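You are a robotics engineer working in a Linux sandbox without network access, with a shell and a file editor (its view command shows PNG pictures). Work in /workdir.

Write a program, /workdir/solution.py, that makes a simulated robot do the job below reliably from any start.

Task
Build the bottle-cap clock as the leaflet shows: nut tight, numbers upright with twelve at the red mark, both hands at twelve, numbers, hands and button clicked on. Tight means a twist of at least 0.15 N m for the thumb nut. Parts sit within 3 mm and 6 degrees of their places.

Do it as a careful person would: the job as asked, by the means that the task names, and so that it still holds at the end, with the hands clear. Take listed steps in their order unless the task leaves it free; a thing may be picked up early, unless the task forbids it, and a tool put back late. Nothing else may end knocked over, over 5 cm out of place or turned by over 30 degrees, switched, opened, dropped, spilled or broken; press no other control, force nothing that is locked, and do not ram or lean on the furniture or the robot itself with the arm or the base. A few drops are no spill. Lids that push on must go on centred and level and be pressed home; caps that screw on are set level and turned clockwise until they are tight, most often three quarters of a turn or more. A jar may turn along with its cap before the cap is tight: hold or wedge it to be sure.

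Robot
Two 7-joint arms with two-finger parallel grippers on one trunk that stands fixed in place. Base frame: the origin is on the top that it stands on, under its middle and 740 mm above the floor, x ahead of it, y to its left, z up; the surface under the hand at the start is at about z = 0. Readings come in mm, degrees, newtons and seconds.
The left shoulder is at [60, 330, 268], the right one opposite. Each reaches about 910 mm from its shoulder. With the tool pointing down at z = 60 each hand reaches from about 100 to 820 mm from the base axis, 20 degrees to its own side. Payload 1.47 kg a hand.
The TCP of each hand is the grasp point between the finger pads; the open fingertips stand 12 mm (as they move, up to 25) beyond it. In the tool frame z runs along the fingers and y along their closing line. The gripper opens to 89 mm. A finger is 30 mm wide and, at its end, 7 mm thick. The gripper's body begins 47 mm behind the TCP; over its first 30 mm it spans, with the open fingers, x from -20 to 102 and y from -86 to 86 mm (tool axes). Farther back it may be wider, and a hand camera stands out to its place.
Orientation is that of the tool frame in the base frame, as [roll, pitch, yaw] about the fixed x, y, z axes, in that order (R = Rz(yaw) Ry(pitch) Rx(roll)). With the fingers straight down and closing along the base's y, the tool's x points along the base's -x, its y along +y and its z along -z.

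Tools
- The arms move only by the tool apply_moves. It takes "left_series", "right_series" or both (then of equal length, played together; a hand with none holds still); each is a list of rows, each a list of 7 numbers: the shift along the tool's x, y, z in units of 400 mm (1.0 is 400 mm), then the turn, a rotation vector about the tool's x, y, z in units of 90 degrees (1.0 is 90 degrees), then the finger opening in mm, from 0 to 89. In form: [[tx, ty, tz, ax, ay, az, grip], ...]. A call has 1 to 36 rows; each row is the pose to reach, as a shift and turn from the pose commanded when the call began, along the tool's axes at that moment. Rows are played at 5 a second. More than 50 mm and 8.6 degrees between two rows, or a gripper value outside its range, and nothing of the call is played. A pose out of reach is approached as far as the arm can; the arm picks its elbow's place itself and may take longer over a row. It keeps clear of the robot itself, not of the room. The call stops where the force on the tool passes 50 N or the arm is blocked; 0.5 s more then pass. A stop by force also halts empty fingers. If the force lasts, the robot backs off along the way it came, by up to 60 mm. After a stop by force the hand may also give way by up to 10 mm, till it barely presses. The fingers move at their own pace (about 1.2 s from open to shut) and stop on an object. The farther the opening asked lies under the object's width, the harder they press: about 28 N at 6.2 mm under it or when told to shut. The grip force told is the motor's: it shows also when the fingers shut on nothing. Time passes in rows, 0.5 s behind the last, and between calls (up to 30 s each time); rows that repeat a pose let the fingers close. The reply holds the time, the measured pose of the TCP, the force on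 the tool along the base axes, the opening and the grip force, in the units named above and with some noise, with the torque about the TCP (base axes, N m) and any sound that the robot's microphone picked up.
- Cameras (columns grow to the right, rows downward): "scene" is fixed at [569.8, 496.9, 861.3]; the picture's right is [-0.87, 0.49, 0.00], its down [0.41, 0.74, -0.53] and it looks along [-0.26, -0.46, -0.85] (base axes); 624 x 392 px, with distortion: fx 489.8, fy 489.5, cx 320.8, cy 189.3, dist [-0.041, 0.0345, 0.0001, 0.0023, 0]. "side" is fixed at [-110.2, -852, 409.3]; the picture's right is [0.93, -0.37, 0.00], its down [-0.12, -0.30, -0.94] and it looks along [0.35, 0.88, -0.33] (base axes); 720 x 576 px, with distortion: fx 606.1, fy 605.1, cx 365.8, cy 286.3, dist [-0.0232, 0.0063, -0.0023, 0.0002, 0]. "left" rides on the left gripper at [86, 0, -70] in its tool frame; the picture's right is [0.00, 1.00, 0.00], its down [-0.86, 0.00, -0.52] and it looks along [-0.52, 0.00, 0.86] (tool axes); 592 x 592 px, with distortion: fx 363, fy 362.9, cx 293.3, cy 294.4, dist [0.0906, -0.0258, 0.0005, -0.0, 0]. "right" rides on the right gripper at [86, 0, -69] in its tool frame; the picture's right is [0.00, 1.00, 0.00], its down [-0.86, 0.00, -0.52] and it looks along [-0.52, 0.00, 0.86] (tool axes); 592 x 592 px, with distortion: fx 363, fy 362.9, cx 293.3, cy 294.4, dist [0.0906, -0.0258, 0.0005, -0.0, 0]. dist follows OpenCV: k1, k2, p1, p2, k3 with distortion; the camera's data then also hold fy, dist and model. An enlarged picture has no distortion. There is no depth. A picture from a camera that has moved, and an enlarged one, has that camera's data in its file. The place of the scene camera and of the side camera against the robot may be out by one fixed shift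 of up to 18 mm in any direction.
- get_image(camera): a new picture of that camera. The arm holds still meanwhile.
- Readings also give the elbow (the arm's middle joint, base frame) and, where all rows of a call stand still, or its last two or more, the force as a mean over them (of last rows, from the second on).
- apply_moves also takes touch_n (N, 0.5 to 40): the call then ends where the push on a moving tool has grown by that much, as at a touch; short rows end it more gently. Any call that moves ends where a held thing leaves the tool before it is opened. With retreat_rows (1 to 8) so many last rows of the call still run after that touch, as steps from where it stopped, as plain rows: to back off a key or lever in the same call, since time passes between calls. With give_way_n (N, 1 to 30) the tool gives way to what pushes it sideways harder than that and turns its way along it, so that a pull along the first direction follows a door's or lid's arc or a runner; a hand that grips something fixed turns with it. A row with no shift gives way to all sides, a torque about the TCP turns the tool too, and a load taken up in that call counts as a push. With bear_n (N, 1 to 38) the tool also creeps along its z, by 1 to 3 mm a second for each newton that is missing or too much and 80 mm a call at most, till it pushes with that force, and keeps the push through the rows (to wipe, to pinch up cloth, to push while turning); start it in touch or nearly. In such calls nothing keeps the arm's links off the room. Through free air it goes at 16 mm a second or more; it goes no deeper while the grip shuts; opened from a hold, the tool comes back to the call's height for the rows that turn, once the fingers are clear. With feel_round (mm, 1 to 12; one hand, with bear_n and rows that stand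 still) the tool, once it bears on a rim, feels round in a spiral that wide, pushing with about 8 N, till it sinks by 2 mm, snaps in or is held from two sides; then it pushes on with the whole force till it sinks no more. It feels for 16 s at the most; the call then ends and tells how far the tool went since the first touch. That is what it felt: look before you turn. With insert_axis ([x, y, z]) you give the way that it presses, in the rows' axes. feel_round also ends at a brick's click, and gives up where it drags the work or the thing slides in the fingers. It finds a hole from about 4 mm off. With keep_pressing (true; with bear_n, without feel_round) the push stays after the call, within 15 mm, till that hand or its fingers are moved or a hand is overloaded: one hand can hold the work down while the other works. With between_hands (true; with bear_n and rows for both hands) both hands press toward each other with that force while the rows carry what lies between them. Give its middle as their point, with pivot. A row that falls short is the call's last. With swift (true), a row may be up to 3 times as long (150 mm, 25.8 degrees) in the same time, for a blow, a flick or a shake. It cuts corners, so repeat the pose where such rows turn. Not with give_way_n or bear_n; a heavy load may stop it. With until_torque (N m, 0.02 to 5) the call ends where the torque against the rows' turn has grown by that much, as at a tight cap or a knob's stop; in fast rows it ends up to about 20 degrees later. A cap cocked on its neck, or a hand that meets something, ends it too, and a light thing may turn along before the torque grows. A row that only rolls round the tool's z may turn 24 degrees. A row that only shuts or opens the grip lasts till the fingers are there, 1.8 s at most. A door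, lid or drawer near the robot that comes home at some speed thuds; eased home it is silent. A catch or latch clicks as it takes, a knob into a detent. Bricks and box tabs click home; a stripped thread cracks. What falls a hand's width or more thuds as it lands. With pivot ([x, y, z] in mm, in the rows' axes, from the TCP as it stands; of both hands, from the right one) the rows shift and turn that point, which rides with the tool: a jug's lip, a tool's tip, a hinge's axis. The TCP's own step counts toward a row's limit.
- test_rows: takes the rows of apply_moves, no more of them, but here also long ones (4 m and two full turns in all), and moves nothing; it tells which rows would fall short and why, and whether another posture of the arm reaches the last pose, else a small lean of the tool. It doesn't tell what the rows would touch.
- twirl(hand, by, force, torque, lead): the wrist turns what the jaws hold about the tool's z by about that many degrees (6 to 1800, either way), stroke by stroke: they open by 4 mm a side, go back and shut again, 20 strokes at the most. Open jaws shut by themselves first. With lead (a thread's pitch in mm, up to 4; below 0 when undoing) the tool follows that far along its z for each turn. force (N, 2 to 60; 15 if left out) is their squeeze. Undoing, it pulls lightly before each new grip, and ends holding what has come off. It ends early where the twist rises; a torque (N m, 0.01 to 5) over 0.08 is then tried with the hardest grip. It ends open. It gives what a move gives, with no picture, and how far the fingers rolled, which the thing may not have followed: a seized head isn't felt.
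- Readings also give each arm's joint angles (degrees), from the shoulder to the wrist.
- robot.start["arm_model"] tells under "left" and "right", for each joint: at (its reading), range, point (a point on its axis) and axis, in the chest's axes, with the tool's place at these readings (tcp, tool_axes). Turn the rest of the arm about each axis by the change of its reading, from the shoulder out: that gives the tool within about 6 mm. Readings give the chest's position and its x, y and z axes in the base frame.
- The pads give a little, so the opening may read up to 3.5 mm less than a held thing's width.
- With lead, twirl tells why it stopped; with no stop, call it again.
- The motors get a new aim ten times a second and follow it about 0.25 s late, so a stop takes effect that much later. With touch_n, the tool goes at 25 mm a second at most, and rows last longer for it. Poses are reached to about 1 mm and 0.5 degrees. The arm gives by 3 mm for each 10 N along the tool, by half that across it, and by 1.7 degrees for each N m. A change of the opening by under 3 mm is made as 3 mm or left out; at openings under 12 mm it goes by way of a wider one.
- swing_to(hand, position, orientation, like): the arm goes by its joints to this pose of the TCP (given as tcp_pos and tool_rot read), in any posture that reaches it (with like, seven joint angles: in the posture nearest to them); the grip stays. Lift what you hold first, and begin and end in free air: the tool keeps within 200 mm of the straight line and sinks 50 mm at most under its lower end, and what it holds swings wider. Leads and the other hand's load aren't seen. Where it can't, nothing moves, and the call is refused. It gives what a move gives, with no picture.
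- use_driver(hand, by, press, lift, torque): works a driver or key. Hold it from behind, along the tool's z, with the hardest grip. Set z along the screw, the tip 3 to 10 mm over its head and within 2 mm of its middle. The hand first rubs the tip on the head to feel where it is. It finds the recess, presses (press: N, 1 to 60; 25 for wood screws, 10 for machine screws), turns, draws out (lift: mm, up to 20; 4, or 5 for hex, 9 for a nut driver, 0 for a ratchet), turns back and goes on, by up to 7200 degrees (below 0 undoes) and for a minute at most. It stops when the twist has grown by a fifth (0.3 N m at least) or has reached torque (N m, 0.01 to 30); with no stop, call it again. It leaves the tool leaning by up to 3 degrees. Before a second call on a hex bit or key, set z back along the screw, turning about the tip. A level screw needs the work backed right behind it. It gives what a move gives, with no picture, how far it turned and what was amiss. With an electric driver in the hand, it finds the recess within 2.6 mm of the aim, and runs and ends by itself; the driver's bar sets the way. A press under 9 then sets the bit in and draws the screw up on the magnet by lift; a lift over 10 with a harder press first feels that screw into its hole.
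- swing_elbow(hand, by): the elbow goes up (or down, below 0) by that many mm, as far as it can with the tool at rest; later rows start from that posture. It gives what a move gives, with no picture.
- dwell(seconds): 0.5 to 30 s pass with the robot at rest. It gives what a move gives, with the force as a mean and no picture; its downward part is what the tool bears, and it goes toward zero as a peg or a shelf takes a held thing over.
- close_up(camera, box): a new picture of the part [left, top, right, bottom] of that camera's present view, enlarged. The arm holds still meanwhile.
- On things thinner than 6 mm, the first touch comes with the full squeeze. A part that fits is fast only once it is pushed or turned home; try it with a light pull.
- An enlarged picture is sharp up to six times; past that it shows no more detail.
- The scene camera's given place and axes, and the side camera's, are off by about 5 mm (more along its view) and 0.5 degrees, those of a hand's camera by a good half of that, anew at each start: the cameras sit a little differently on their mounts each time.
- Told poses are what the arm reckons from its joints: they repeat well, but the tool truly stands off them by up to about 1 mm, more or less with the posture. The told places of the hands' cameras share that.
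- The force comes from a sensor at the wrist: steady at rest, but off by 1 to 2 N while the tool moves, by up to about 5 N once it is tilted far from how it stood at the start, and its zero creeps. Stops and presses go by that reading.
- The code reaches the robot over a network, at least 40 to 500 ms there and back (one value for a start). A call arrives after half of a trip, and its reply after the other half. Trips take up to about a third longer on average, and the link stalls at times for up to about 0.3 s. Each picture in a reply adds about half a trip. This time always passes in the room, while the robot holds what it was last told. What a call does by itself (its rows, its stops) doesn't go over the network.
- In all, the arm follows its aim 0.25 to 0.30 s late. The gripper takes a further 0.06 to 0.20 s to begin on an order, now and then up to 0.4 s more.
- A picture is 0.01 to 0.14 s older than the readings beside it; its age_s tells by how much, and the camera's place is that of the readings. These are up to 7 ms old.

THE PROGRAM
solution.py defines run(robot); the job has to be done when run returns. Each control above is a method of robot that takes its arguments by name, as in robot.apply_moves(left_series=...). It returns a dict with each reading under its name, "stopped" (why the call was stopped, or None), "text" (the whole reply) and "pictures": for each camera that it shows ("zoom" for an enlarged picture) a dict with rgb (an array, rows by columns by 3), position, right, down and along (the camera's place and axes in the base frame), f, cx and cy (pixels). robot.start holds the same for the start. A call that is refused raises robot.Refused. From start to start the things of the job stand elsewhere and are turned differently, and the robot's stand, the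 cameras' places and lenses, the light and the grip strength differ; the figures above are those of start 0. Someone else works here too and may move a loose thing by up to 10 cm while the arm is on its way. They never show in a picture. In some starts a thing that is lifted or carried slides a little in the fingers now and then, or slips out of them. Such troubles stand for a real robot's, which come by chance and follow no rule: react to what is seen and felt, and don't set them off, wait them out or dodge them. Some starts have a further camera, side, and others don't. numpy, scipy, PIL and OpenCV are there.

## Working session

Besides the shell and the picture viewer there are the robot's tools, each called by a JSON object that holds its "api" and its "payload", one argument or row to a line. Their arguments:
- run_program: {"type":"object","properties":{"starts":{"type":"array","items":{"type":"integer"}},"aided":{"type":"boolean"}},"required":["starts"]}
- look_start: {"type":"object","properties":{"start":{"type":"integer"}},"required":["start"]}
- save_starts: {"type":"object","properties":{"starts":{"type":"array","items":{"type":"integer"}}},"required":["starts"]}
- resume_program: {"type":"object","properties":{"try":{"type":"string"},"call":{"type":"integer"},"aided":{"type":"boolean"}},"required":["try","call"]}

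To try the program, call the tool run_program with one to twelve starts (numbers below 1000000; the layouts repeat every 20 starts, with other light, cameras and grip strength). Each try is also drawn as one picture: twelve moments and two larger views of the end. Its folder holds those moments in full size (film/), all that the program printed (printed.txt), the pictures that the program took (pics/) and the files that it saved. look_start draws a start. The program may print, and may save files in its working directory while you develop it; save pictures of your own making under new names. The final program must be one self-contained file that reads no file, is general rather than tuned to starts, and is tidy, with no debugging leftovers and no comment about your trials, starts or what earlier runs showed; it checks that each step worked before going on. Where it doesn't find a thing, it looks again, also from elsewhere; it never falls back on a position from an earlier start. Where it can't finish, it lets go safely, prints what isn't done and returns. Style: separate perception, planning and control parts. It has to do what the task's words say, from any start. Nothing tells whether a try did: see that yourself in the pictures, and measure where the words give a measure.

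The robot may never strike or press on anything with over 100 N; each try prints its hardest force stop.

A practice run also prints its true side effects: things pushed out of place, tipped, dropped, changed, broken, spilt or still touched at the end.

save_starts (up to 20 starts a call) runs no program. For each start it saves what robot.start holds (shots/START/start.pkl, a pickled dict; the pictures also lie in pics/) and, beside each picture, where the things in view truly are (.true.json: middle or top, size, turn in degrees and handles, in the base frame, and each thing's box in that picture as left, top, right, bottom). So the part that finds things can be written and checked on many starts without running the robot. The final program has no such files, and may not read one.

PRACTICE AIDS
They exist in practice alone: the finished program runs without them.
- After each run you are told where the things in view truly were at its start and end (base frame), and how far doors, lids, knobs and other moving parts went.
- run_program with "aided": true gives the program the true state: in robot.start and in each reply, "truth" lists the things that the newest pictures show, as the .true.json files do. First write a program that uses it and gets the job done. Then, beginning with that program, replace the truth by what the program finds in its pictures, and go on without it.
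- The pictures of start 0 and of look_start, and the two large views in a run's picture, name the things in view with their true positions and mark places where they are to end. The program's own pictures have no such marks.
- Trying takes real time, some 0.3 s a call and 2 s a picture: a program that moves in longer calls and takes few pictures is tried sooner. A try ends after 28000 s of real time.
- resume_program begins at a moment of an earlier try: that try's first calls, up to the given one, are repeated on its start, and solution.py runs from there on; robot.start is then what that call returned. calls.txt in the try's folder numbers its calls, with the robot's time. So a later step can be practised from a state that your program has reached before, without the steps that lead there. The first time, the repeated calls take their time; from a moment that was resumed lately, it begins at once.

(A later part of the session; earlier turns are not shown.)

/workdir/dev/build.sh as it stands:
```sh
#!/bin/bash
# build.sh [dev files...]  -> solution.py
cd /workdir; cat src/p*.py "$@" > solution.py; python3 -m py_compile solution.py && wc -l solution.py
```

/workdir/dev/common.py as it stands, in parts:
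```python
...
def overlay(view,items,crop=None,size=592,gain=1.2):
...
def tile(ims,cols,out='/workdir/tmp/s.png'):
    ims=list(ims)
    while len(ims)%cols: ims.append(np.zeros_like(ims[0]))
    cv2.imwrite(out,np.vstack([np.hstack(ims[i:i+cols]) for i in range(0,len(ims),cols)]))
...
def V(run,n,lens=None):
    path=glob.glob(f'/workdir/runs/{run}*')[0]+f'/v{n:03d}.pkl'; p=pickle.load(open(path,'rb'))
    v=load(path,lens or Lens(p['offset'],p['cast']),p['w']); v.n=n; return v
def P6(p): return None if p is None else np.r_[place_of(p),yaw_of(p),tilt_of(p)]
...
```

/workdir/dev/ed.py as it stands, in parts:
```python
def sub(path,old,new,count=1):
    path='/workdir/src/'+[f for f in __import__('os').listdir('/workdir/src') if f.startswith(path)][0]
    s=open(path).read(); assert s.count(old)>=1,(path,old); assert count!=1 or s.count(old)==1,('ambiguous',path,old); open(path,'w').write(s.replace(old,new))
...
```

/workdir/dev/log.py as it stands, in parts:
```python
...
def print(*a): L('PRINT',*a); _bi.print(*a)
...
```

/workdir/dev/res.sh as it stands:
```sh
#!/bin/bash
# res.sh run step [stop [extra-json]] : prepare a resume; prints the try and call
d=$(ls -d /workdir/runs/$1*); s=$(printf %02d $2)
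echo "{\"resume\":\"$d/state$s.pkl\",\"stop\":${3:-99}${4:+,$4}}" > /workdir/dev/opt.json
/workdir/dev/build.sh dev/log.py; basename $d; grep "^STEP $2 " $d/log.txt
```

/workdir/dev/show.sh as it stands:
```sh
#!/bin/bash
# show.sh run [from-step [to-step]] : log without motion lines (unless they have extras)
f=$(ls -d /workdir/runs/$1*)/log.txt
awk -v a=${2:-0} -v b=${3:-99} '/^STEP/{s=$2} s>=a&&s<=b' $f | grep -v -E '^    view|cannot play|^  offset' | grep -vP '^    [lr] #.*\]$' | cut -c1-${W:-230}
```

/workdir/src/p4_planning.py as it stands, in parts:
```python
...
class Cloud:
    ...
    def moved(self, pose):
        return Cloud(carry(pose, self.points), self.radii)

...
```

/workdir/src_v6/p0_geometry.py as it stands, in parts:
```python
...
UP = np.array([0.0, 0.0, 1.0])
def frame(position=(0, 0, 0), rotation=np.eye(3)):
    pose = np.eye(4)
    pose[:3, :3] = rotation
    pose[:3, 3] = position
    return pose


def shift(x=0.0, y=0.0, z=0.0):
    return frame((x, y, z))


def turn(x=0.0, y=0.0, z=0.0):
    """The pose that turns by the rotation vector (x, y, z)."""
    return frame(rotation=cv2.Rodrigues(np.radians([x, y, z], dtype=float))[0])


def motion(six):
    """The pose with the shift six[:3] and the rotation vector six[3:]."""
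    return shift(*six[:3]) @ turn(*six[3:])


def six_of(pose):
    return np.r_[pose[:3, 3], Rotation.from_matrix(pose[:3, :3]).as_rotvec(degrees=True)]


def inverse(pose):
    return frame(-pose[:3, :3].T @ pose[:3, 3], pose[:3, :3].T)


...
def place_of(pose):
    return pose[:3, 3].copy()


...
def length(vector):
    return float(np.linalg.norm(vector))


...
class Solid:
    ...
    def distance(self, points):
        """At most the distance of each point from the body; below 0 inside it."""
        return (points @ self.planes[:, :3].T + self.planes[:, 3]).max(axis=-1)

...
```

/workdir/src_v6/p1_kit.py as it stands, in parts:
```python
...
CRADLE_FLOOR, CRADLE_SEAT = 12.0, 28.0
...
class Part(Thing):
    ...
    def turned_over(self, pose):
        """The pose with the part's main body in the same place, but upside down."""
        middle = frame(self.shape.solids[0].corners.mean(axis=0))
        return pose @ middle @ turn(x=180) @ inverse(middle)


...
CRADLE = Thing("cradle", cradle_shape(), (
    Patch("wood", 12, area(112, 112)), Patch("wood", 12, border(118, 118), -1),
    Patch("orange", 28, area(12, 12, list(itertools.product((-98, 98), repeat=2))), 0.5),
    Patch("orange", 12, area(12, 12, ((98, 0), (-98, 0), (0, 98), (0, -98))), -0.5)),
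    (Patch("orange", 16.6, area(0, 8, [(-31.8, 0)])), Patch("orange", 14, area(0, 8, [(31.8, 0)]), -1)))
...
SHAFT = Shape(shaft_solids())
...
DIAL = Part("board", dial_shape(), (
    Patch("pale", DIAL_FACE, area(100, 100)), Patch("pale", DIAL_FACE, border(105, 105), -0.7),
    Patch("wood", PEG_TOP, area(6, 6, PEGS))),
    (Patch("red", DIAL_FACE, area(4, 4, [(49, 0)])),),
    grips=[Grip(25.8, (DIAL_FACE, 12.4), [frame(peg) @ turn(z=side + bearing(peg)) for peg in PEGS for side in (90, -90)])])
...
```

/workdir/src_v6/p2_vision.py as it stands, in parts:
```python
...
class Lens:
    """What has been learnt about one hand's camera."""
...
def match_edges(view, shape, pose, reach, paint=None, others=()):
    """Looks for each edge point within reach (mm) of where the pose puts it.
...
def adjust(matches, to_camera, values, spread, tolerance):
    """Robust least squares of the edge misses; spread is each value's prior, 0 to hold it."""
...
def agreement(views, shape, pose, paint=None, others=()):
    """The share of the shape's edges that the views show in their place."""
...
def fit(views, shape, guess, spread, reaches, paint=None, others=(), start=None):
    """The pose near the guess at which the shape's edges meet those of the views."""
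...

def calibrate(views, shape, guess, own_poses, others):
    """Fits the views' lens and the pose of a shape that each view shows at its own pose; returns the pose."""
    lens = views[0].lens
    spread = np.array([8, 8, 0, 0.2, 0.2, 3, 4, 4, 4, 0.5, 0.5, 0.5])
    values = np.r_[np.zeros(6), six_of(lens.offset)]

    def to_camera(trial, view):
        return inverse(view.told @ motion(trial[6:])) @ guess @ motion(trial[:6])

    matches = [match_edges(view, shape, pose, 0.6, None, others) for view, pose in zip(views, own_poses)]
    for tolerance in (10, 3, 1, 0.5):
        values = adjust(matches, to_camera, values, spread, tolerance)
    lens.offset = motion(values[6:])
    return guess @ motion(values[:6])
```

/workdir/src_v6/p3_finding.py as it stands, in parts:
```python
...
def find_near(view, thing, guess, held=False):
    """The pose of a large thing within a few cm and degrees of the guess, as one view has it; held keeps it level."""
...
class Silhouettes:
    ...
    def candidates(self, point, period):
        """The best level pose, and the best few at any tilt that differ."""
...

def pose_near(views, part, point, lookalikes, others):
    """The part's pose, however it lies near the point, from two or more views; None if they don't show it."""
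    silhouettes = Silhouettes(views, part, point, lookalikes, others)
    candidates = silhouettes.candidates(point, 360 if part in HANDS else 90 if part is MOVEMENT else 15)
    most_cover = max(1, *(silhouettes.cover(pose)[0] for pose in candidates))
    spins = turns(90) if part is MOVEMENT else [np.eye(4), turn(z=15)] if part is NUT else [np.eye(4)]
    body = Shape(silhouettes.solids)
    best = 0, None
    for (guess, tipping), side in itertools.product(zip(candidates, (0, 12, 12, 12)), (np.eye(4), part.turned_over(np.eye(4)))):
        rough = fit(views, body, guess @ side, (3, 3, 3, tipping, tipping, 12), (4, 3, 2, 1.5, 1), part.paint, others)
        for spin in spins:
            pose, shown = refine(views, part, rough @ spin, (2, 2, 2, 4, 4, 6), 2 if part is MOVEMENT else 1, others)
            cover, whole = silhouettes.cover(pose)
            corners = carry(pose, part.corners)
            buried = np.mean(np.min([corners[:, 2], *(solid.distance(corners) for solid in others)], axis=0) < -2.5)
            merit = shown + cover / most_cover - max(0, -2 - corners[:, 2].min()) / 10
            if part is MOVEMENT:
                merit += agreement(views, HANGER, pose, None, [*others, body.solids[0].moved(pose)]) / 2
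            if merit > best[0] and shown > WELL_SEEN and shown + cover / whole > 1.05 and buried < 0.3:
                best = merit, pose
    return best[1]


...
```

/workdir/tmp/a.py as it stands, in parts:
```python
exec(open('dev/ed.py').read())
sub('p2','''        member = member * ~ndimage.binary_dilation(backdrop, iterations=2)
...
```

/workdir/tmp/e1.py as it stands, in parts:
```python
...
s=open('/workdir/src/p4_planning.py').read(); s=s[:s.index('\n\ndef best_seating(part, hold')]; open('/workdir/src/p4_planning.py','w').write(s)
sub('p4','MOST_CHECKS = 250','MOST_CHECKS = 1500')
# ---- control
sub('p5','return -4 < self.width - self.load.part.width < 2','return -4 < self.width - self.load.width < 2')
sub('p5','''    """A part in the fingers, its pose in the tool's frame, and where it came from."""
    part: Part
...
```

```bash
cd /workdir && cat dev/common.py; echo ------; cat dev/renear.py; echo -----; cat dev/log.py; ls dev
```

```text
import sys,glob,pickle,copy,json,os
for _f in sorted(glob.glob('/workdir/src/p*.py')): exec(compile(open(_f).read(),_f,'exec'),globals())
np.set_printoptions(precision=2,suppress=True,linewidth=170)
def load(path,lens=None,w=88.8):
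    p=pickle.load(open(path,'rb'))
    if 'dist' in p:
        K=np.array([[p['f'],0,p['cx']],[0,p['fy'],p['cy']],[0,0,1]]); K2=K.copy(); K2[1,1]=p['f']
        p['rgb']=cv2.undistort(p['rgb'],K,p['dist'],None,K2)
    return View(p,lens or Lens(),frame(p['tcp'],p['R']),finger_solids(w) if 'finger_solids' in globals() else [])
def overlay(view,items,crop=None,size=592,gain=1.2):
    im=np.clip(view.rgb[:,:,::-1]*gain,0,255).astype(np.uint8)
    x0,y0,s=0,0,592
    if crop is not None:
        c=view.project(crop[0]); s=int(crop[1]*view.scale(crop[0])); x0,y0=int(c[0]-s/2),int(c[1]-s/2)
    k=size/s
    im=cv2.warpAffine(im,np.array([[k,0,-k*x0],[0,k,-k*y0]]),(size,size),flags=cv2.INTER_LINEAR)
    for shape,pose in items:
        idx,px,_=edges_in_sight(view,shape,pose,(),False)
        for q in (px-(x0,y0))*k: cv2.circle(im,(int(q[0]*16),int(q[1]*16)),12,(255,0,255),-1,cv2.LINE_AA,4)
    return im
def tile(ims,cols,out='/workdir/tmp/s.png'):
    ims=list(ims)
    while len(ims)%cols: ims.append(np.zeros_like(ims[0]))
    cv2.imwrite(out,np.vstack([np.hstack(ims[i:i+cols]) for i in range(0,len(ims),cols)]))
def label(im,t): cv2.putText(im,t,(4,14),0,0.45,(0,255,255),1); return im
from scipy.spatial import cKDTree
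def dims_fit(build,dims,V,pose,spread,reaches=(2,1.5,1,0.7,0.5,0.4,0.3),lens=False,sig=1.0,name=''):
    keys=list(dims); dims=dict(dims); sp=np.r_[spread,[sig]*len(keys),np.array([4,4,4,.5,.5,.5])*lens]
    for r in reaches:
        S=build(**dims); G=[]
        for k in keys:
            S2=build(**{**dims,k:dims[k]+1e-3}); d,i=cKDTree(S2.points).query(S.points)
            G.append((S2.points[i]-S.points)/1e-3*(d<0.01)[:,None])
        G=np.array(G).reshape(len(keys),len(S.points),3); tree=cKDTree(S.points); M=[]
        for v in V:
            e=match_edges(v,S,pose,r); i=tree.query(e.points)[1]; P0=e.points.copy()
            def misses(t,e=e,g=G[:,i],P0=P0):
                pts=P0+np.tensordot(t[6:-6],g,1)
                px=e.view.pixels_of(carry(inverse(e.view.pose@motion(t[-6:]))@pose@motion(t[:6]),pts))
                return np.sum((px-e.targets)*e.normals,1)/e.scale
            e.misses=misses; M.append(e)
        t=adjust(M,lambda t,v:t,np.zeros(len(sp)),sp,max(r/2,1/M[0].scale))
        pose=pose@motion(t[:6])
        for k,d in zip(keys,t[6:-6]): dims[k]+=d
        if lens: V[0].lens.offset=V[0].lens.offset@motion(t[-6:])
    S=build(**dims)
    print(name,six_of(pose),{k:round(float(v),2) for k,v in dims.items()},'agree',round(agreement(V,S,pose),2),six_of(V[0].lens.offset) if lens else '')
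    return S,pose
def V(run,n,lens=None):
    path=glob.glob(f'/workdir/runs/{run}*')[0]+f'/v{n:03d}.pkl'; p=pickle.load(open(path,'rb'))
    v=load(path,lens or Lens(p['offset'],p['cast']),p['w']); v.n=n; return v
def P6(p): return None if p is None else np.r_[place_of(p),yaw_of(p),tilt_of(p)]
def state(run,i):
    import builtins; builtins.__KIT__=globals(); kit={t.name:t for t in (CRADLE,STRIP,TRAY,*LEAFLET)}
    class U(pickle.Unpickler):
        def persistent_load(s,k): return kit.get(k)
    b=Builder.__new__(Builder); b.__dict__.update(U(open(glob.glob(f'/workdir/runs/{run}*')[0]+f'/state{i:02d}.pkl','rb')).load()['b']); return b
def misfit(view,shape,pose,others=(),size=592,gain=1.3):
    im=np.clip(255*(view.rgb[:,:,::-1]/255)**(1/gain),0,255).astype(np.uint8).copy()
    e=match_edges(view,shape,pose,0.6,None,others); ok=(np.abs(e.misses(inverse(view.pose)@pose))<max(0.3,1.5/e.scale))&(e.weights>0.1)
    for q,o,w in zip(view.project(carry(pose,e.points)),ok,e.weights): cv2.circle(im,(int(q[0]*16),int(q[1]*16)),18,(0,255,0) if o else (0,0,255) if w>0.1 else (255,0,0),-1,cv2.LINE_AA,4)
    return label(cv2.resize(im,(size,size),interpolation=cv2.INTER_AREA),'%.2f'%ok.mean())
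------
exec(open('/workdir/dev/common.py').read())
import re,time
kit={t.name:t for t in LEAFLET}
def cases(run):
    d=glob.glob(f'/workdir/runs/{run}*')[0]; step=0; cur=None; out=[]
    for l in open(d+'/log.txt'):
        m=re.match(r'STEP (\d+)',l)
        if m: step=int(m[1])
        m=re.match(r' > locate (.*) (\[.*\])',l)
        if m: cur=dict(part=kit[m[1]],point=np.array(eval(m[2])),step=step,views=[],old=None,open=True); out.append(cur); continue
        if cur and cur['open']:
            m=re.match(r'    view (\d+)',l)
            if m and len(cur['views'])<3: cur['views'].append(int(m[1]))
            if l.startswith('  agree') : cur['views']=[]
            m=re.match(r'  (?:blobs|near) .*?\] (None|\[.*?\])',l)
            if m: cur['old']=eval(m[1]); cur['open']=m[1]=='None'
            if re.match(r' > |STEP',l): cur['open']=False
    return out
if __name__=='__main__':
  for run in sys.argv[1].split(','):
    for c in cases(run):
        if len(sys.argv)>2 and not re.match(sys.argv[2],c['part'].name): continue
        part=c['part']
        try: b=state(run,c['step']+(c['step']==3)).bench
        except Exception: continue
        if c['step']==3:
            for p in LOOSE_PARTS[LOOSE_PARTS.index(part):]: b.poses.pop(p,None)
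            b.stands=b.stands[:1]
        b.poses.pop(part,None)
        if not hasattr(b,'back_row'): b.back_row=box((BACK_ROW + 15, TABLE_X[1] + 100), TABLE_Y, (0, 230))
        if len(c['views'])<2: continue
        views=[V(run,n) for n in c['views']]; t=time.process_time()
        r=pose_near(views,part,c['point'],b.lookalikes(part),b.near(c['point']-5*UP,part))
        print(run,part.name,c['views'],'old',c['old'],'new',P6(r),'DIFF' if (r is None)!=(c['old'] is None) or (r is not None and (length(P6(r)[:3]-np.array(c['old'][:3]))>1.0 or abs(P6(r)[4]-c['old'][4])>6)) else '','%.1fs'%(time.process_time()-t),flush=True)
-----


# ---- development logging (not part of the final program) ----
import pickle as _pk, time as _tm, traceback as _tb, os as _os, json as _js, builtins as _bi
_LOG=open('log.txt','a'); _N=[0]; _T0=_tm.time(); _CALLS=[0]; _LASTV=[None]
def L(*a):
    _bi.print(*[np.round(x,2).tolist() if isinstance(x,np.ndarray) else (round(float(x),2) if isinstance(x,(float,np.floating)) else x) for x in a],file=_LOG,flush=True)
def print(*a): L('PRINT',*a); _bi.print(*a)
def P6(p): return None if p is None else np.r_[place_of(p),yaw_of(p),tilt_of(p)]
def _wrap(owner,name):
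    def deco(f):
        old=owner[name] if isinstance(owner,dict) else getattr(owner,name)
        def new(*a,**k): return f(old,*a,**k)
        if isinstance(owner,dict): owner[name]=new
        else: setattr(owner,name,new)
    return deco
_G=globals()
@_wrap(Arm,'note')
def _(old,self,reply):
    old(self,reply)
    extra=[l for l in reply['text'].split('\n') if not l.startswith(('left_','right_','chest','time_s')) and 'joints allow' not in l and l.strip() and not l.startswith('truth')]
    if reply is not self.robot.start: L('   ',self.side[0],'#%d'%_CALLS[0],reply['time_s'],np.r_[place_of(self.tool),yaw_of(self.tool),180-tilt_of(self.tool)].round(1),'w',self.width,'F',self.force,*[e.replace('; the commanded pose now lies on the row\'s line, as far along as the tool got','').replace('the force on the tool changed by as much as was asked','TOUCH')[:330] for e in extra])
@_wrap(Arm,'look')
def _(old,self,point=None,size=None):
    v=old(self,point,size); _N[0]+=1; v.n=_N[0]
    _pk.dump(dict(rgb=v.rgb.astype(np.uint8),f=v.focal,cx=v.centre[0],cy=v.centre[1],position=v.told[:3,3],right=v.told[:3,0],down=v.told[:3,1],along=v.told[:3,2],tcp=place_of(v.tool),R=v.tool[:3,:3],w=self.width,offset=self.lens.offset,cast=self.lens.cast,side=self.side),open(f'v{v.n:03d}.pkl','wb'))
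    L('    view',v.n,self.side[0],'#%d'%_CALLS[0]); _LASTV[0]=v
    return v
@_wrap(Arm,'rehearse')
def _(old,self,poses):
    r=old(self,poses)
    if 'fall short' in r: L('    cannot play',P6(poses[-1]),re.sub(r'row [0-9, ]+ \(|; it does with.*','',r.replace('\n',' '))[:200])
    return r
@_wrap(_G,'pose_in_fingers')
def _(old,view,part,guess,middle):
    _QUIET[0]=1
    try: pose,shown=old(view,part,guess,middle)
    finally: _QUIET[0]=0
    d=six_of(inverse(view.tool)@pose@inverse(guess)@view.tool); m=carry(inverse(view.tool),middle)
    L('  held' if length(d[3:])<3.5 else '  SLID',part.name,'v',view.n,P6(pose),'tool d',np.r_[carry(motion(d),m)-m,d[3:]],'shown',shown)
    SHOW(view,[(part.shape,pose)]+([(part.label,pose)] if part.label else []))
    return pose,shown
def SHOW(v,items,tag=''):
    im=np.clip(v.rgb[:,:,::-1]*1.2,0,255).astype(np.uint8).copy()
    for shape,pose in items:
        for q in edges_in_sight(v,shape,pose,(),False)[1]: cv2.circle(im,(int(q[0]*16),int(q[1]*16)),14,(255,0,255),-1,cv2.LINE_AA,4)
    cv2.imwrite(f'o{getattr(v,"n",0):03d}{tag}.jpg',im)
_QUIET=[0]
@_wrap(_G,'refine')
def _(old,views,part,guess,spread,reach,others=()):
    pose,shown=old(views,part,guess,spread,reach,others)
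    if not _QUIET[0]:
        L('  refine',part.name,'v',[getattr(v,'n',0) for v in views],P6(pose),'d',six_of(inverse(guess)@pose),'shown',shown)
        if len(views)==1: SHOW(views[0],[(part.shape,pose)]+([(part.label,pose)] if part.label else []))
    return pose,shown
@_wrap(_G,'pose_near')
def _(old,views,part,*a):
    _QUIET[0]=1; t=_tm.process_time()
    try: pose=old(views,part,*a); shown=pose is not None and refine(views,part,pose,(.1,)*6,0.4,a[2])[1]
    finally: _QUIET[0]=0
    L('  near',part.name,[v.n for v in views],P6(pose),'shown',shown,'cpu',_tm.process_time()-t)
    for v in views: SHOW(v,[(part.shape,pose)] if pose is not None else [])
    return pose
@_wrap(_G,'agreement')
def _(old,views,shape,pose,paint=None,others=()):
    r=old(views,shape,pose,paint,others)
    name={id(CRADLE.shape):'cradle',id(DIAL.shape):'dial',id(SHAFT):'shaft',id(POSTS):'posts'}.get(id(shape))
    if name and not _QUIET[0]:
        L('  agree',name,[getattr(v,'n',0) for v in views],P6(pose),r)
        for v in views: SHOW(v,[(shape,pose)])
    return r
@_wrap(_G,'calibrate')
def _(old,views,*a):
    r=old(views,*a); L('  lens',six_of(views[0].lens.offset),views[0].lens.cast); return r
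@_wrap(_G,'find_large')
def _(old,views,thing,*a):
    r=old(views,thing,*a); L('  large',thing.name,P6(r)); return r
@_wrap(_G,'read_tray')
def _(old,view,tray):
    r=old(view,tray); L('  tray',P6(tray),{c.number:P6(p).round().tolist()[:4] for c,p in r.items()}); SHOW(view,[(TRAY.shape,tray)]+[(c.label,p) for c,p in r.items()]); return r
@_wrap(Handler,'plan')
def _(old,self,part,*a):
    t=_tm.process_time(); r=old(self,part,*a); s=self.bench.poses[part]
    tl=lambda p: np.r_[place_of(p),yaw_of(p),180-tilt_of(p)].round(1)
    L('  plan',part.name,*(('L' if r.chain.foot[1]>0 else 'R','grasp',tl(s@r.grasp),'to',tl(r.target@r.grasp),'part',P6(r.target),'room',r.room,'hold',place_of(inverse(r.grasp))) if r else ('NONE',)),'cpu',_tm.process_time()-t); return r
@_wrap(Builder,'offset')
def _(old,self,part):
    r=old(self,part)
    if r[0]<20: L('  offset',part.name,np.array(r))
    return r
for _n in ('take','insert','tighten','aim','touch_top','press_home','confirm','let_go','search','locate','set_down','check_load','measure_shaft','look_over','put_aside','read_caps','make_room','drag'):
    if hasattr(Builder,_n):
        @_wrap(Builder,_n)
        def _(old,self,*a,_n=_n):
            L(' >',_n,*[x.name if isinstance(x,Thing) else x for x in a if isinstance(x,Thing) or (isinstance(x,np.ndarray) and x.ndim==1)]); return old(self,*a)
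class _Proxy:
    def __init__(s,robot): s._r=robot; s.start=robot.start; s.Refused=robot.Refused
    def __getattr__(s,name):
        f=getattr(s._r,name)
        def call(**k):
            _CALLS[0]+=1
            try: s.last=f(**k)
            except s.Refused as e: L('    REFUSED',name,str(e)[:300]); raise
            return s.last
        return call
def _kit(): return {t.name:t for t in (CRADLE,STRIP,TRAY,*LEAFLET)}
class _Pk(_pk.Pickler):
    def persistent_id(s,o):
        if isinstance(o,Thing): return o.name
        if isinstance(o,_Proxy): return '@robot'
def _save(b,i):
    for v in b.overviews: v._paints={}
    _Pk(open(f'state{i:02d}.pkl','wb')).dump(dict(b=b.__dict__,i=i,calls=_CALLS[0]))
def _load(path,robot):
    class U(_pk.Unpickler):
        def persistent_load(s,k): return robot if k=='@robot' else _kit()[k]
        def find_class(s,m,n): return _G[n] if n in _G and isinstance(_G[n],type) and not m.startswith(('numpy','scipy')) else super().find_class(m,n)
    return U(open(path,'rb')).load()
class _Pk2(_Pk):
    def reducer_override(s,o):
        if isinstance(o,type) and _G.get(o.__name__) is o and o.__module__==Arm.__module__: return (_bi.eval,('__KIT__["%s"]'%o.__name__,))
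        return NotImplemented
_bi.__KIT__=_G; _Pk=_Pk2
_STATE=[None]; _OPT=_js.load(open('/workdir/dev/opt.json')) if _os.path.exists('/workdir/dev/opt.json') else {}
@_wrap(Builder,'__init__')
def _(old,self,robot):
    if 'left' in robot.start.get('pictures',{}): return old(self,robot)
    st=_STATE[0]=_load(_OPT['resume'],robot); self.__dict__.update(st['b']); _CALLS[0]=st['calls']
    for k,v in _OPT.get('attrs',{}).items(): self.__dict__.setdefault(k,eval(v))
    if 'sync' in _OPT:
        robot.last=r=robot.dwell(seconds=0.5)
        for a in self.arms.values(): a.note(r); a.reckon(); a.opening=min(a.width,89.0)
        self.arm=self.arms[_OPT['sync']]
    if 'exec' in _OPT: exec(_OPT['exec'],_G,dict(self=self,K=_kit()))
@_wrap(Builder,'steps')
def _(old,self):
    for i,step in enumerate(old(self)):
        if _STATE[0] and i<_OPT.get('from',_STATE[0]['i']) or i in _OPT.get('skip',()): continue
        if i>=_OPT.get('stop',99): return
        L('STEP',i,getattr(step,'__name__',None) or step.args[0].name,'after call',_CALLS[0],'real',round(_tm.time()-_T0))
        try: _save(self,i)
        except Exception: L(_tb.format_exc())
        yield step
@_wrap(_G,'run')
def _(old,robot):
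    try: old(_Proxy(robot))
    except Exception: L(_tb.format_exc()); _bi.print(_tb.format_exc()[-600:])
    L('real',_tm.time()-_T0,'calls',_CALLS[0],'views',_N[0])
@_wrap(Builder,'__init__')
def _(old,self,robot):
    old(self,robot)
    for k,v in list(self.last_seen.items()):
        if np.shape(v)==(3,): self.last_seen[k]=frame(v)
    if not hasattr(self.bench,'back_row'):
        self.bench.back_row=box((BACK_ROW + 15, TABLE_X[1] + 100), TABLE_Y, (0, 230)); self.bench.stands=[s for s in self.bench.stands if abs(s.high[2]-28)>1e-6]
    for c,o in itertools.permutations(self.chains):
        if not hasattr(c,'neighbour'): c.neighbour=o.solids(parking_pose(o,self.bench))
    _RNG[0]=np.random.default_rng(int(abs(sum(robot.start['left_joint angles']))*10)+_OPT.get('seed',0))
    for part in LEAFLET:
        for pat,spec in _OPT.get('drops',{}).items():
            if re.fullmatch(pat,part.name) and _RNG[0].random()<spec[0]: _DROP[part]=list(_RNG[0].uniform(*spec[1:3],size=spec[3] if len(spec)>3 else 1).round(2))
    if _DROP: L('DROPS',{p.name:list(map(float,v)) for p,v in _DROP.items()})
@_wrap(_G,'hand_on_shaft')
def _(old,view,part,seat,others):
    _QUIET[0]=1
    try: pose,shown=old(view,part,seat,others)
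    finally: _QUIET[0]=0
    L('  onshaft',part.name,'v',view.n,P6(inverse(seat)@pose),'shown',shown); SHOW(view,[(part.shape,pose)])
    return pose,shown

_DROP={}; _RNG=[None]; _INS=[0]; _BLD=[None]
@_wrap(Builder,'insert')
def _(old,self,*a):
    _INS[0]=1; _BLD[0]=self
    try: return old(self,*a)
    finally: _INS[0]=0
@_wrap(Arm,'follow')
def _(old,self,way,pace=40.0):
    if self.load and _DROP.get(self.load.part) and _INS[0] and length((place_of(way[-1])-place_of(self.aim))[:2])>60:
        f=_DROP[self.load.part].pop(); _BLD[0].setbacks_reset=True; steps=subdivide([self.aim,*way],pace)[:34]
        d=np.cumsum([length(place_of(b)-place_of(a)) for a,b in zip([self.aim]+steps,steps)])
        k=int(np.searchsorted(d,f*d[-1])); steps=steps[:k+3]; steps+=steps[-1:]*2
        while gap_between(self.aim,steps[-1])[1]>165: steps.pop()
        rows=self.rows(steps); k=max(0,min(k-1,len(steps)-3))
        for r in list(rows.values())[0][k:]: r[6]=min(89,self.load.width+8)
        L('INJECT',self.load.part.name,'at',carry(steps[k]@self.load.hold,self.load.part.middle))
        self.note(self.robot.apply_moves(**rows)); self.reckon(); self.set_fingers(self.opening)
        raise Trouble('INJECTED drop')
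    return old(self,way,pace)
@_wrap(Builder,'carry_out')
def _(old,self,step):
    try: return old(self,step)
    except Trouble as e:
        if not _OPT.get('drops') or not hasattr(step,'args') or step.args[0] in (MOVEMENT,DIAL): raise
        L('PRINT SKIPPED',step.args[0].name,str(e)); self.let_go()
base.py
build.sh
common.py
e1.py
e2.py
e3.py
e4.py
e5.py
e6.py
ed.py
exp_press.py
exp_press2.py
exp_press3.py
exp_press4.py
exp_reach.py
exp_twist.py
exp_washer.py
f1.py
f2.py
f3.py
fall.py
log.py
m1.py
m10.py
m11.py
m2.py
m3.py
m4.py
m5.py
m6.py
m7.py
m8.py
m9.py
multi.py
opt.json
planall.py
reblob.py
renear.py
res.sh
sheet.py
show.sh
sum.sh
t0.py
t1.py
t2.py
t3.py
t4.py
t5.py
t6.py
t7.py
t_col.py
t_hand.py
```

```bash
cd /workdir && W=200 dev/show.sh 046_start117 0 2 | head -120
```

```text
STEP 0 get_bearings after call 0 real 0
  large cradle [342.82, 98.1, 0.0, -0.63, 0.0]
  large board [387.38, 310.98, 35.0, 6.82, 0.0]
  large tray [191.41, -134.09, 0.0, -8.28, 0.0]
  large strip [433.49, -206.0, 0.0, 83.86, 0.0]
STEP 1 movement after call 18 real 20
 > search movement
 > locate movement [76.24, 157.18, 4.0]
  lens [-2.95, -7.4, -3.8, -2.04, 0.01, 1.17] [-0.06, -0.02]
  agree cradle [6, 7, 8, 9, 10] [343.13, 101.85, 0.0, -1.57, 0.56] 0.39
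PRINT Setback: the left camera does not show the cradle as expected.
 > let_go
 > search movement
 > locate movement [91.47, 157.74, 4.0]
  lens [-1.93, 3.0, -7.74, -0.01, 0.27, 0.05] [-0.06, -0.02]
  agree cradle [11, 12, 13, 14, 15] [344.87, 99.42, 0.0, 0.06, 0.07] 0.84
  near movement [16, 17, 18] None shown False cpu 6.61
 > locate movement [522.43, -740.5, 4.0]
  lens [2.4, 1.63, -2.14, -0.14, -0.32, 0.06] [-0.02, -0.03]
  agree cradle [19, 20, 21, 22, 23] [345.31, 98.8, 0.0, -0.32, 0.08] 0.82
  near movement [24, 25, 26] None shown False cpu 6.2
 > locate movement [361.08, -833.42, 4.0]
  near movement [28, 29, 30] None shown False cpu 7.59
 > locate movement [651.38, -722.28, 4.0]
  near movement [31, 32, 33] None shown False cpu 7.58
 > locate movement [73.91, 159.96, 4.0]
  near movement [35, 36, 37] [80.33, 158.12, 0.55, 69.63, 0.03] shown 0.88 cpu 7.63
  refine movement v [35, 36, 37] [80.34, 158.12, 0.54, 69.63, 0.0] d [0.01, -0.01, -0.01, 0.0, 0.0, 0.0] shown 0.88
  plan movement L grasp [76.3, 159.6, 32.9, -20.4, 20.0] to [345.3, 103.2, 44.4, -90.3, 20.0] part [345.3, 98.81, 12.0, -0.32, 0.08] room 8.0 hold [15.18, -0.0, 28.97] cpu 1.22
 > take movement
  refine movement v [38] [80.1, 158.29, 0.48, 69.69, 0.0] d [0.07, 0.28, -0.06, 0.0, 0.0, 0.06] shown 0.86
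 > insert movement
 > check_load
  held movement v 39 [345.83, 98.24, 30.37, -0.64, 0.32] tool d [0.28, -0.68, -0.47, 0.26, -0.43, 0.32] shown 0.74
  agree cradle [40] [344.91, 100.02, -0.14, -0.02, 0.04] 0.82
    l #151 350.4 [344.2, 103.8, 44.7, -89.7, 19.3] w 56.0 F [-0.2, -0.2, 0.3] stopped in row 5 (left hand): TOUCH
 > confirm movement
  refine movement v [41] [344.74, 99.26, 12.18, 0.02, 0.39] d [-0.12, 0.04, -0.52, 0.56, 0.07, 0.19] shown 0.77
STEP 2 board after call 154 real 279
 > search board
  large board [391.41, 310.95, 35.0, 6.51, 0.0]
  agree dial [42, 43] [391.7, 310.35, 35.71, 6.64, 0.11] 0.79
  plan board L grasp [359.2, 235.1, 66.5, -23.4, 0.0] to [303.8, 28.5, 58.7, -30.0, 0.0] part [344.84, 99.49, 27.86, -0.02, 0.04] room 8.0 hold [0.0, -82.0, 30.81] cpu 0.65
 > measure_shaft
  agree cradle [46] [345.19, 99.38, -0.13, 0.01, 0.07] 0.8
  agree shaft [44, 45] [344.83, 99.95, 12.19, 0.02, 0.39] 0.76
 > take board
  agree dial [47] [391.53, 310.72, 35.42, 6.59, 0.0] 0.84
  refine board v [47] [391.53, 310.72, 35.42, 6.59, 0.0] d [-0.12, 0.38, -0.29, 0.0, 0.0, -0.05] shown 0.84
 > insert board
 > check_load
  held board v 48 [343.63, 99.55, 98.53, 0.71, 1.94] tool d [0.19, 0.35, -0.44, -0.98, -1.52, -0.62] shown 0.86
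    l #182 407.3 [304.1, 28.0, 59.4, -30.6, 2.1] w 25.2 F [0.0, -0.6, -0.9] stopped in row 30 (left hand): TOUCH
 > confirm board
  agree dial [49] [345.29, 99.64, 28.57, 0.39, 0.1] 0.82
  refine board v [49] [345.29, 99.64, 28.57, 0.39, 0.1] d [-0.54, 0.47, -0.84, -0.21, 0.44, 0.26] shown 0.82
```

```bash
cd /workdir && cat > tmp/cal.py <<'EOF'
exec(open('/workdir/dev/common.py').read())
import re,time
def cases():
    out=[]
    for d in sorted(glob.glob('/workdir/runs/04[06]_*')+glob.glob('/workdir/runs/03[6-9]_*')):
        if not os.path.exists(d+'/log.txt'): continue
        ls=open(d+'/log.txt').read().split('\n')
        for i,l in enumerate(ls):
            if l.startswith('  lens'):
                lens=eval(re.match(r'  lens (\[.*?\])',l)[1])
                m=re.match(r'  agree (cradle|dial) (\[.*?\]) (\[.*?\]) (\S+)',ls[i+1])
                if m and float(m[4])>0.6 and os.path.exists(d+'/v%03d.pkl'%eval(m[2])[0]): out.append((os.path.basename(d),m[1],eval(m[2]),eval(m[3]),lens,float(m[4])))
    return out
def old(views,thing,guess,others):
    own=[find_near(v,thing,guess) for v in views]
    return calibrate(views,thing.shape,guess,own,others)
def trial(fn,seed,scale,sel=None):
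    rng=np.random.default_rng(seed); bad=0; n=0; T=0
    for run,name,ns,p6,lens6,ag in cases()[::sel or 1]:
        thing=CRADLE if name=='cradle' else DIAL
        true=rng.normal(size=6)*np.array([3,3,4.5,.3,.3,.3])*scale
        views=[V(run,k) for k in ns]; lens=Lens(np.eye(4),views[0].lens.cast)
        for v in views:
            v.told=v.told@motion(lens6)@inverse(motion(true)); v.lens=lens
        guess=frame((p6[0]+rng.normal()*4,p6[1]+rng.normal()*4,CRADLE_SEAT*(thing is DIAL)))@turn(z=p6[3]+rng.normal()*0.7)
        others=[s.moved(shift(z=-16)@frame(p6[:3])) for s in SHAFT.solids] if thing is DIAL else []
        t=time.process_time(); pose=fn(views,thing,guess,others); T+=time.process_time()-t
        err=six_of(lens.offset)-true; a=agreement(views,thing.shape,pose,None,others); n+=1
        if length(err[:3])>1.0 or a<ag-0.08: bad+=1; print(run,name,true,'err',err,round(a,2),ag,flush=True)
    print(fn.__name__,'bad',bad,'of',n,'cpu',round(T/n,1))
if __name__=='__main__':
    print(len(cases())); 
    L=np.array([c[4] for c in cases()]); print('lens sd',L.std(axis=0),np.abs(L).max(axis=0))
    trial(old,0,1.3,2)
EOF
time python3 tmp/cal.py
```

```text
50
lens sd [1.7  1.73 3.5  0.15 0.22 0.29] [4.3  4.32 8.12 0.52 0.6  0.69]
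037_start21 dial [ 1.61  4.07 -0.75  0.53 -0.26  0.14] err [ 0.    0.01 -0.01  0.   -0.01  0.06] 0.73 0.9
037_start38 dial [-1.22  5.69 11.47  0.7   0.51  0.14] err [ 0.02 -0.24 -0.36 -0.04  0.01  0.02] 0.71 0.88
046_start106 dial [ 4.06  5.47  6.73 -0.92  0.48  0.13] err [ 0.02  0.01  0.02  0.01 -0.01  0.  ] 0.76 0.87
046_start109 dial [-2.07 -0.92 10.63 -0.02  0.03 -0.58] err [-0.04 -0.04 -0.17 -0.   -0.01  0.08] 0.7 0.89
old bad 4 of 25 cpu 0.9
real	0m25.444s
user	0m25.168s
sys	0m0.168s
```

```bash
cd /workdir && cat > tmp/cal2.py <<'EOF'
exec(open('/workdir/dev/common.py').read())
views=[V('046_start117',k) for k in range(6,11)]; lens=Lens(np.eye(4),views[0].lens.cast)
for v in views: v.lens=lens
guess=frame((342.82,98.1,0))@turn(z=-0.63)
own=[find_near(v,CRADLE,guess) for v in views]
for v,p in zip(views,own): print(P6(p),agreement([v],CRADLE.shape,p))
tile([overlay(v,[(CRADLE.shape,p)]) for v,p in zip(views,own)],3)
for it in range(3):
    pose=calibrate(views,CRADLE.shape,guess,own,[]); print(six_of(lens.offset),P6(pose),agreement(views,CRADLE.shape,pose))
    own=[find_near(v,CRADLE,guess) for v in views]
    print([round(agreement([v],CRADLE.shape,p),2) for v,p in zip(views,own)])
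EOF
python3 tmp/cal2.py
```

```text
[343.65  99.72  -8.15  -0.14   0.45] 0.8780487804878049
[344.06 103.96  -2.99  -1.01   2.13] 0.5041666666666667
[340.1  104.16  -0.26  -0.04   0.98] 0.31751227495908346
[340.56 104.27  -3.94   1.49   1.85] 0.25573770491803277
[345.61  97.66  -8.2   -0.01   0.2 ] 0.8234421364985163
[-2.79 -7.35 -3.76 -2.04 -0.03  1.13] [343.16 101.9    0.    -1.56   0.56] 0.38441176470588234
[np.float64(0.88), np.float64(0.85), np.float64(0.2), np.float64(0.78), np.float64(0.54)]
[-1.63  2.58 -7.77 -0.08  0.11  0.4 ] [345.13  99.38   0.    -0.36   0.06] 0.8578756789378394
[np.float64(0.88), np.float64(0.86), np.float64(0.87), np.float64(0.54), np.float64(0.87)]
[-1.47  2.66 -7.86 -0.07  0.11  0.3 ] [345.05  99.35   0.    -0.26   0.01] 0.8582653369598066
[np.float64(0.88), np.float64(0.86), np.float64(0.88), np.float64(0.54), np.float64(0.88)]
```

View /workdir/tmp/s.png

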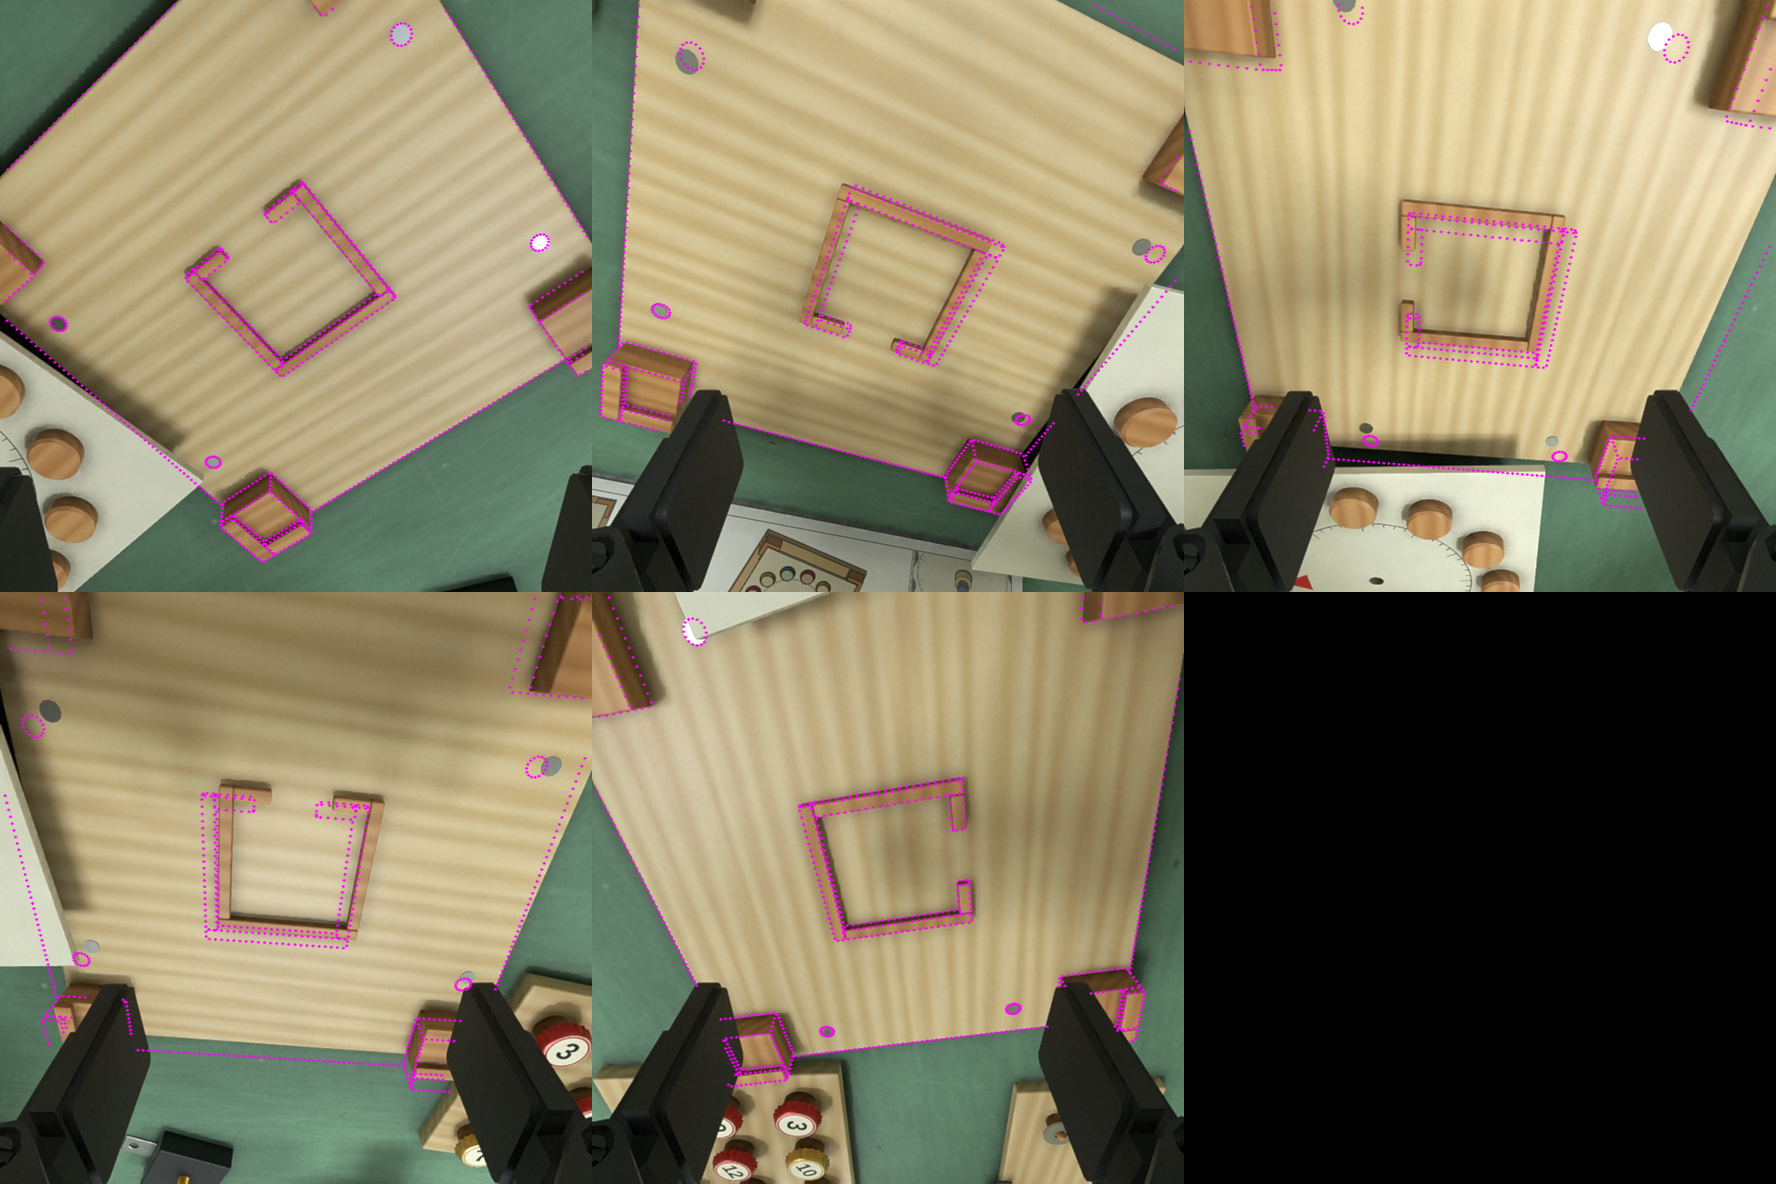

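```bash
cd /workdir && cat dev/ed.py && python3 - <<'EOF'
exec(open('dev/ed.py').read())
s=open('src/p2_vision.py').read()
i=s.index('def calibrate(')
s=s[:i]+'''def calibrate(views, shape, guess, own_poses, others):
    """Fits the views' lens and the pose of a shape that each view shows at its own pose; returns the pose.

    A view that the shape fits badly is left out, and fitted anew once the lens is known better.
    """
    lens = views[0].lens
    spread = np.array([8, 8, 0, 0.2, 0.2, 3, 4, 4, 4, 0.5, 0.5, 0.5])
    values = np.r_[np.zeros(6), six_of(lens.offset)]

    def to_camera(trial, view):
        return inverse(view.told @ motion(trial[6:])) @ guess @ motion(trial[:6])

    for _ in range(3):
        shares = [agreement([view], shape, pose, None, others) for view, pose in zip(views, own_poses)]
        matches = [match_edges(view, shape, pose, 0.6, None, others)
                   for view, pose, share in zip(views, own_poses, shares) if share > max(shares) - 0.2]
        for tolerance in (10, 3, 1, 0.5):
            values = adjust(matches, to_camera, values, spread, tolerance)
        lens.offset, pose = motion(values[6:]), guess @ motion(values[:6])
        if len(matches) == len(views):
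            break
        own_poses = [fit([view], shape, pose, (3, 3, 3, 0.5, 0.5, 1), (3.5, 2.5, 1.5, 1, 0.6), None, others) for view in views]
    return pose
'''
open('src/p2_vision.py','w').write(s)
EOF
python3 tmp/cal2.py; sed -i 's/if length(err\[:3\])>1.0 or a<ag-0.08/if length(err[:3])>0.7 or length(err[3:])>0.25/; s/trial(old,0,1.3,2)/trial(old,1,1.5,1)/' tmp/cal.py; time python3 tmp/cal.py
```

```text
def sub(path,old,new,count=1):
    path='/workdir/src/'+[f for f in __import__('os').listdir('/workdir/src') if f.startswith(path)][0]
    s=open(path).read(); assert s.count(old)>=1,(path,old); assert count!=1 or s.count(old)==1,('ambiguous',path,old); open(path,'w').write(s.replace(old,new))
def between(path,start,end,new):
    path='/workdir/src/'+[f for f in __import__('os').listdir('/workdir/src') if f.startswith(path)][0]
    s=open(path).read(); assert s.count(start)==1,(start,s.count(start)); a=s.index(start); b=s.index(end,a+len(start)) if end else len(s); open(path,'w').write(s[:a]+new+s[b:])
[343.65  99.72  -8.15  -0.14   0.45] 0.8780487804878049
[344.06 103.96  -2.99  -1.01   2.13] 0.5041666666666667
[340.1  104.16  -0.26  -0.04   0.98] 0.31751227495908346
[340.56 104.27  -3.94   1.49   1.85] 0.25573770491803277
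[345.61  97.66  -8.2   -0.01   0.2 ] 0.8234421364985163
[-1.46  2.68 -7.83 -0.07  0.1   0.36] [345.07  99.36   0.    -0.32   0.02] 0.8589123867069487
[np.float64(0.88), np.float64(0.86), np.float64(0.87), np.float64(0.54), np.float64(0.87)]
[-1.48  2.68 -7.84 -0.07  0.1   0.36] [345.07  99.35   0.    -0.31   0.01] 0.8586102719033233
[np.float64(0.88), np.float64(0.87), np.float64(0.87), np.float64(0.54), np.float64(0.87)]
[-1.48  2.68 -7.84 -0.07  0.1   0.36] [345.07  99.35   0.    -0.32   0.01] 0.8589123867069487
[np.float64(0.88), np.float64(0.87), np.float64(0.87), np.float64(0.54), np.float64(0.88)]
50
lens sd [1.7  1.73 3.5  0.15 0.22 0.29] [4.3  4.32 8.12 0.52 0.6  0.69]
046_start117 cradle [-5.3   4.74  5.84 -0.32  0.41  0.05] err [ 0.34 -0.17 -0.1  -0.03 -0.11  0.24] 0.86 0.84
old bad 1 of 50 cpu 1.1
real	0m57.798s
user	0m57.530s
sys	0m0.200s
```

```bash
cd /workdir && python3 - <<'EOF'
exec(open('dev/ed.py').read())
sub('p3','''def pose_near(views, part, point, lookalikes, others):''','''def drop_below(point, others):
    """How far a point is above the table or the solid under it, if that is within 12 mm."""
    drops = np.arange(0, 12, 0.5)
    below = point - np.outer(drops, UP)
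    return drops[np.argmax(np.min([below[:, 2], *(solid.distance(below) for solid in others)], axis=0) <= 0)]


def pose_near(views, part, point, lookalikes, others):''')
sub('p3','''    best = 0, None
    for (guess, tipping), side in itertools.product(zip(candidates, (0, 12, 12, 12)), (np.eye(4), part.turned_over(np.eye(4)))):
        rough = fit(views, body, guess @ side, (3, 3, 3, tipping, tipping, 12), (4, 3, 2, 1.5, 1), part.paint, others)
''','''    starts = [(guess, (3, 3, 3, tipping, tipping, 12)) for guess, tipping in zip(candidates, (0, 12, 12, 12))]
    drop = drop_below(place_of(candidates[0]), others)
    if drop > 1.5:  # Sides that mirror the table make a part seem to float.
        starts.append((shift(z=-drop) @ candidates[0], (3, 3, 0, 0, 0, 12)))
    best = 0, None
    for (guess, spread), side in itertools.product(starts, (np.eye(4), part.turned_over(np.eye(4)))):
        rough = fit(views, body, guess @ side, spread, (4, 3, 2, 1.5, 1), part.paint, others)
''')
EOF
time python3 dev/renear.py 046_start117,046_start114,046_start103,046_start106,046_start108,046_start109,046_start110,046_start116 movement
```

```text
046_start117 movement [16, 17, 18] old None new [ 80.51 157.99   1.07  69.86   0.08] DIFF 7.6s
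046_start117 movement [24, 25, 26] old None new None  5.6s
046_start117 movement [28, 29, 30] old None new None  5.6s
046_start117 movement [31, 32, 33] old None new None  5.2s
046_start117 movement [35, 36, 37] old [80.33, 158.12, 0.55, 69.63, 0.03] new [ 80.33 158.12   0.55  69.63   0.03]  6.9s
046_start114 movement [11, 12, 13] old [163.76, 322.63, 0.21, -29.27, 0.64] new [163.76 322.63   0.2  -29.27   0.64]  5.7s
046_start114 movement [17, 18, 19] old [169.57, 318.1, 0.46, -27.5, 0.49] new [169.57 318.1    0.46 -27.5    0.49]  5.8s
046_start114 movement [23, 24, 25] old [171.14, 315.51, 0.44, -34.21, 0.55] new [171.14 315.51   0.44 -34.2    0.55]  6.8s
046_start114 movement [29, 30, 31] old None new None  5.7s
046_start114 movement [33, 34, 35] old [152.74, 256.04, 0.7, -35.32, 0.09] new [152.74 256.04   0.69 -35.32   0.1 ]  6.9s
046_start103 movement [11, 12, 13] old [125.7, 171.38, 0.21, -129.87, 0.11] new [ 125.7   171.38    0.21 -129.87    0.11]  6.3s
046_start106 movement [11, 12, 13] old [194.97, 374.33, 0.2, 26.18, 0.11] new [194.97 374.33   0.2   26.18   0.11]  7.1s
046_start108 movement [11, 12, 13] old [189.24, 399.79, 0.09, 109.3, 0.49] new [189.24 399.79   0.09 109.3    0.49]  5.2s
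046_start109 movement [11, 12, 13] old [226.77, 523.74, -0.02, -167.68, 0.36] new [ 226.77  523.74   -0.02 -167.68    0.36]  6.0s
046_start110 movement [11, 12, 13] old [82.44, 207.78, 0.23, 136.84, 0.51] new [ 82.44 207.78   0.24 136.84   0.5 ]  6.1s
046_start116 movement [11, 12, 13] old [50.96, 218.52, 0.12, 27.65, 0.2] new [ 50.96 218.52   0.12  27.65   0.2 ]  6.7s
real	1m40.412s
user	1m40.247s
sys	0m0.312s
```

```bash
cd /workdir && cp -r src src_v7 && dev/res.sh 046_start106 20 && cat dev/sum.sh
```

```text
2907 solution.py
046_start106
STEP 20 button after call 703 real 901
#!/bin/bash
# sum.sh run : one line per notable event
for d in /workdir/runs/$1*; do echo "== $(basename $d) $(grep '^real' $d/log.txt | cut -c1-50) last: $(grep ^STEP $d/log.txt | tail -1 | cut -c1-28)"
awk '/^STEP/{s=$2" "$3" "$4} /PRINT|INJECT |SLID|Traceback|Error|REFUSED|heard: [^s]|> search/{print "  ["s"] "$0}' $d/log.txt | grep -v 'search movement$\|search board$\|clock is built' | sed 's/ after\]/]/; s/PRINT //' | cut -c1-${W:-170} | uniq | head -${N:-14}; done
```

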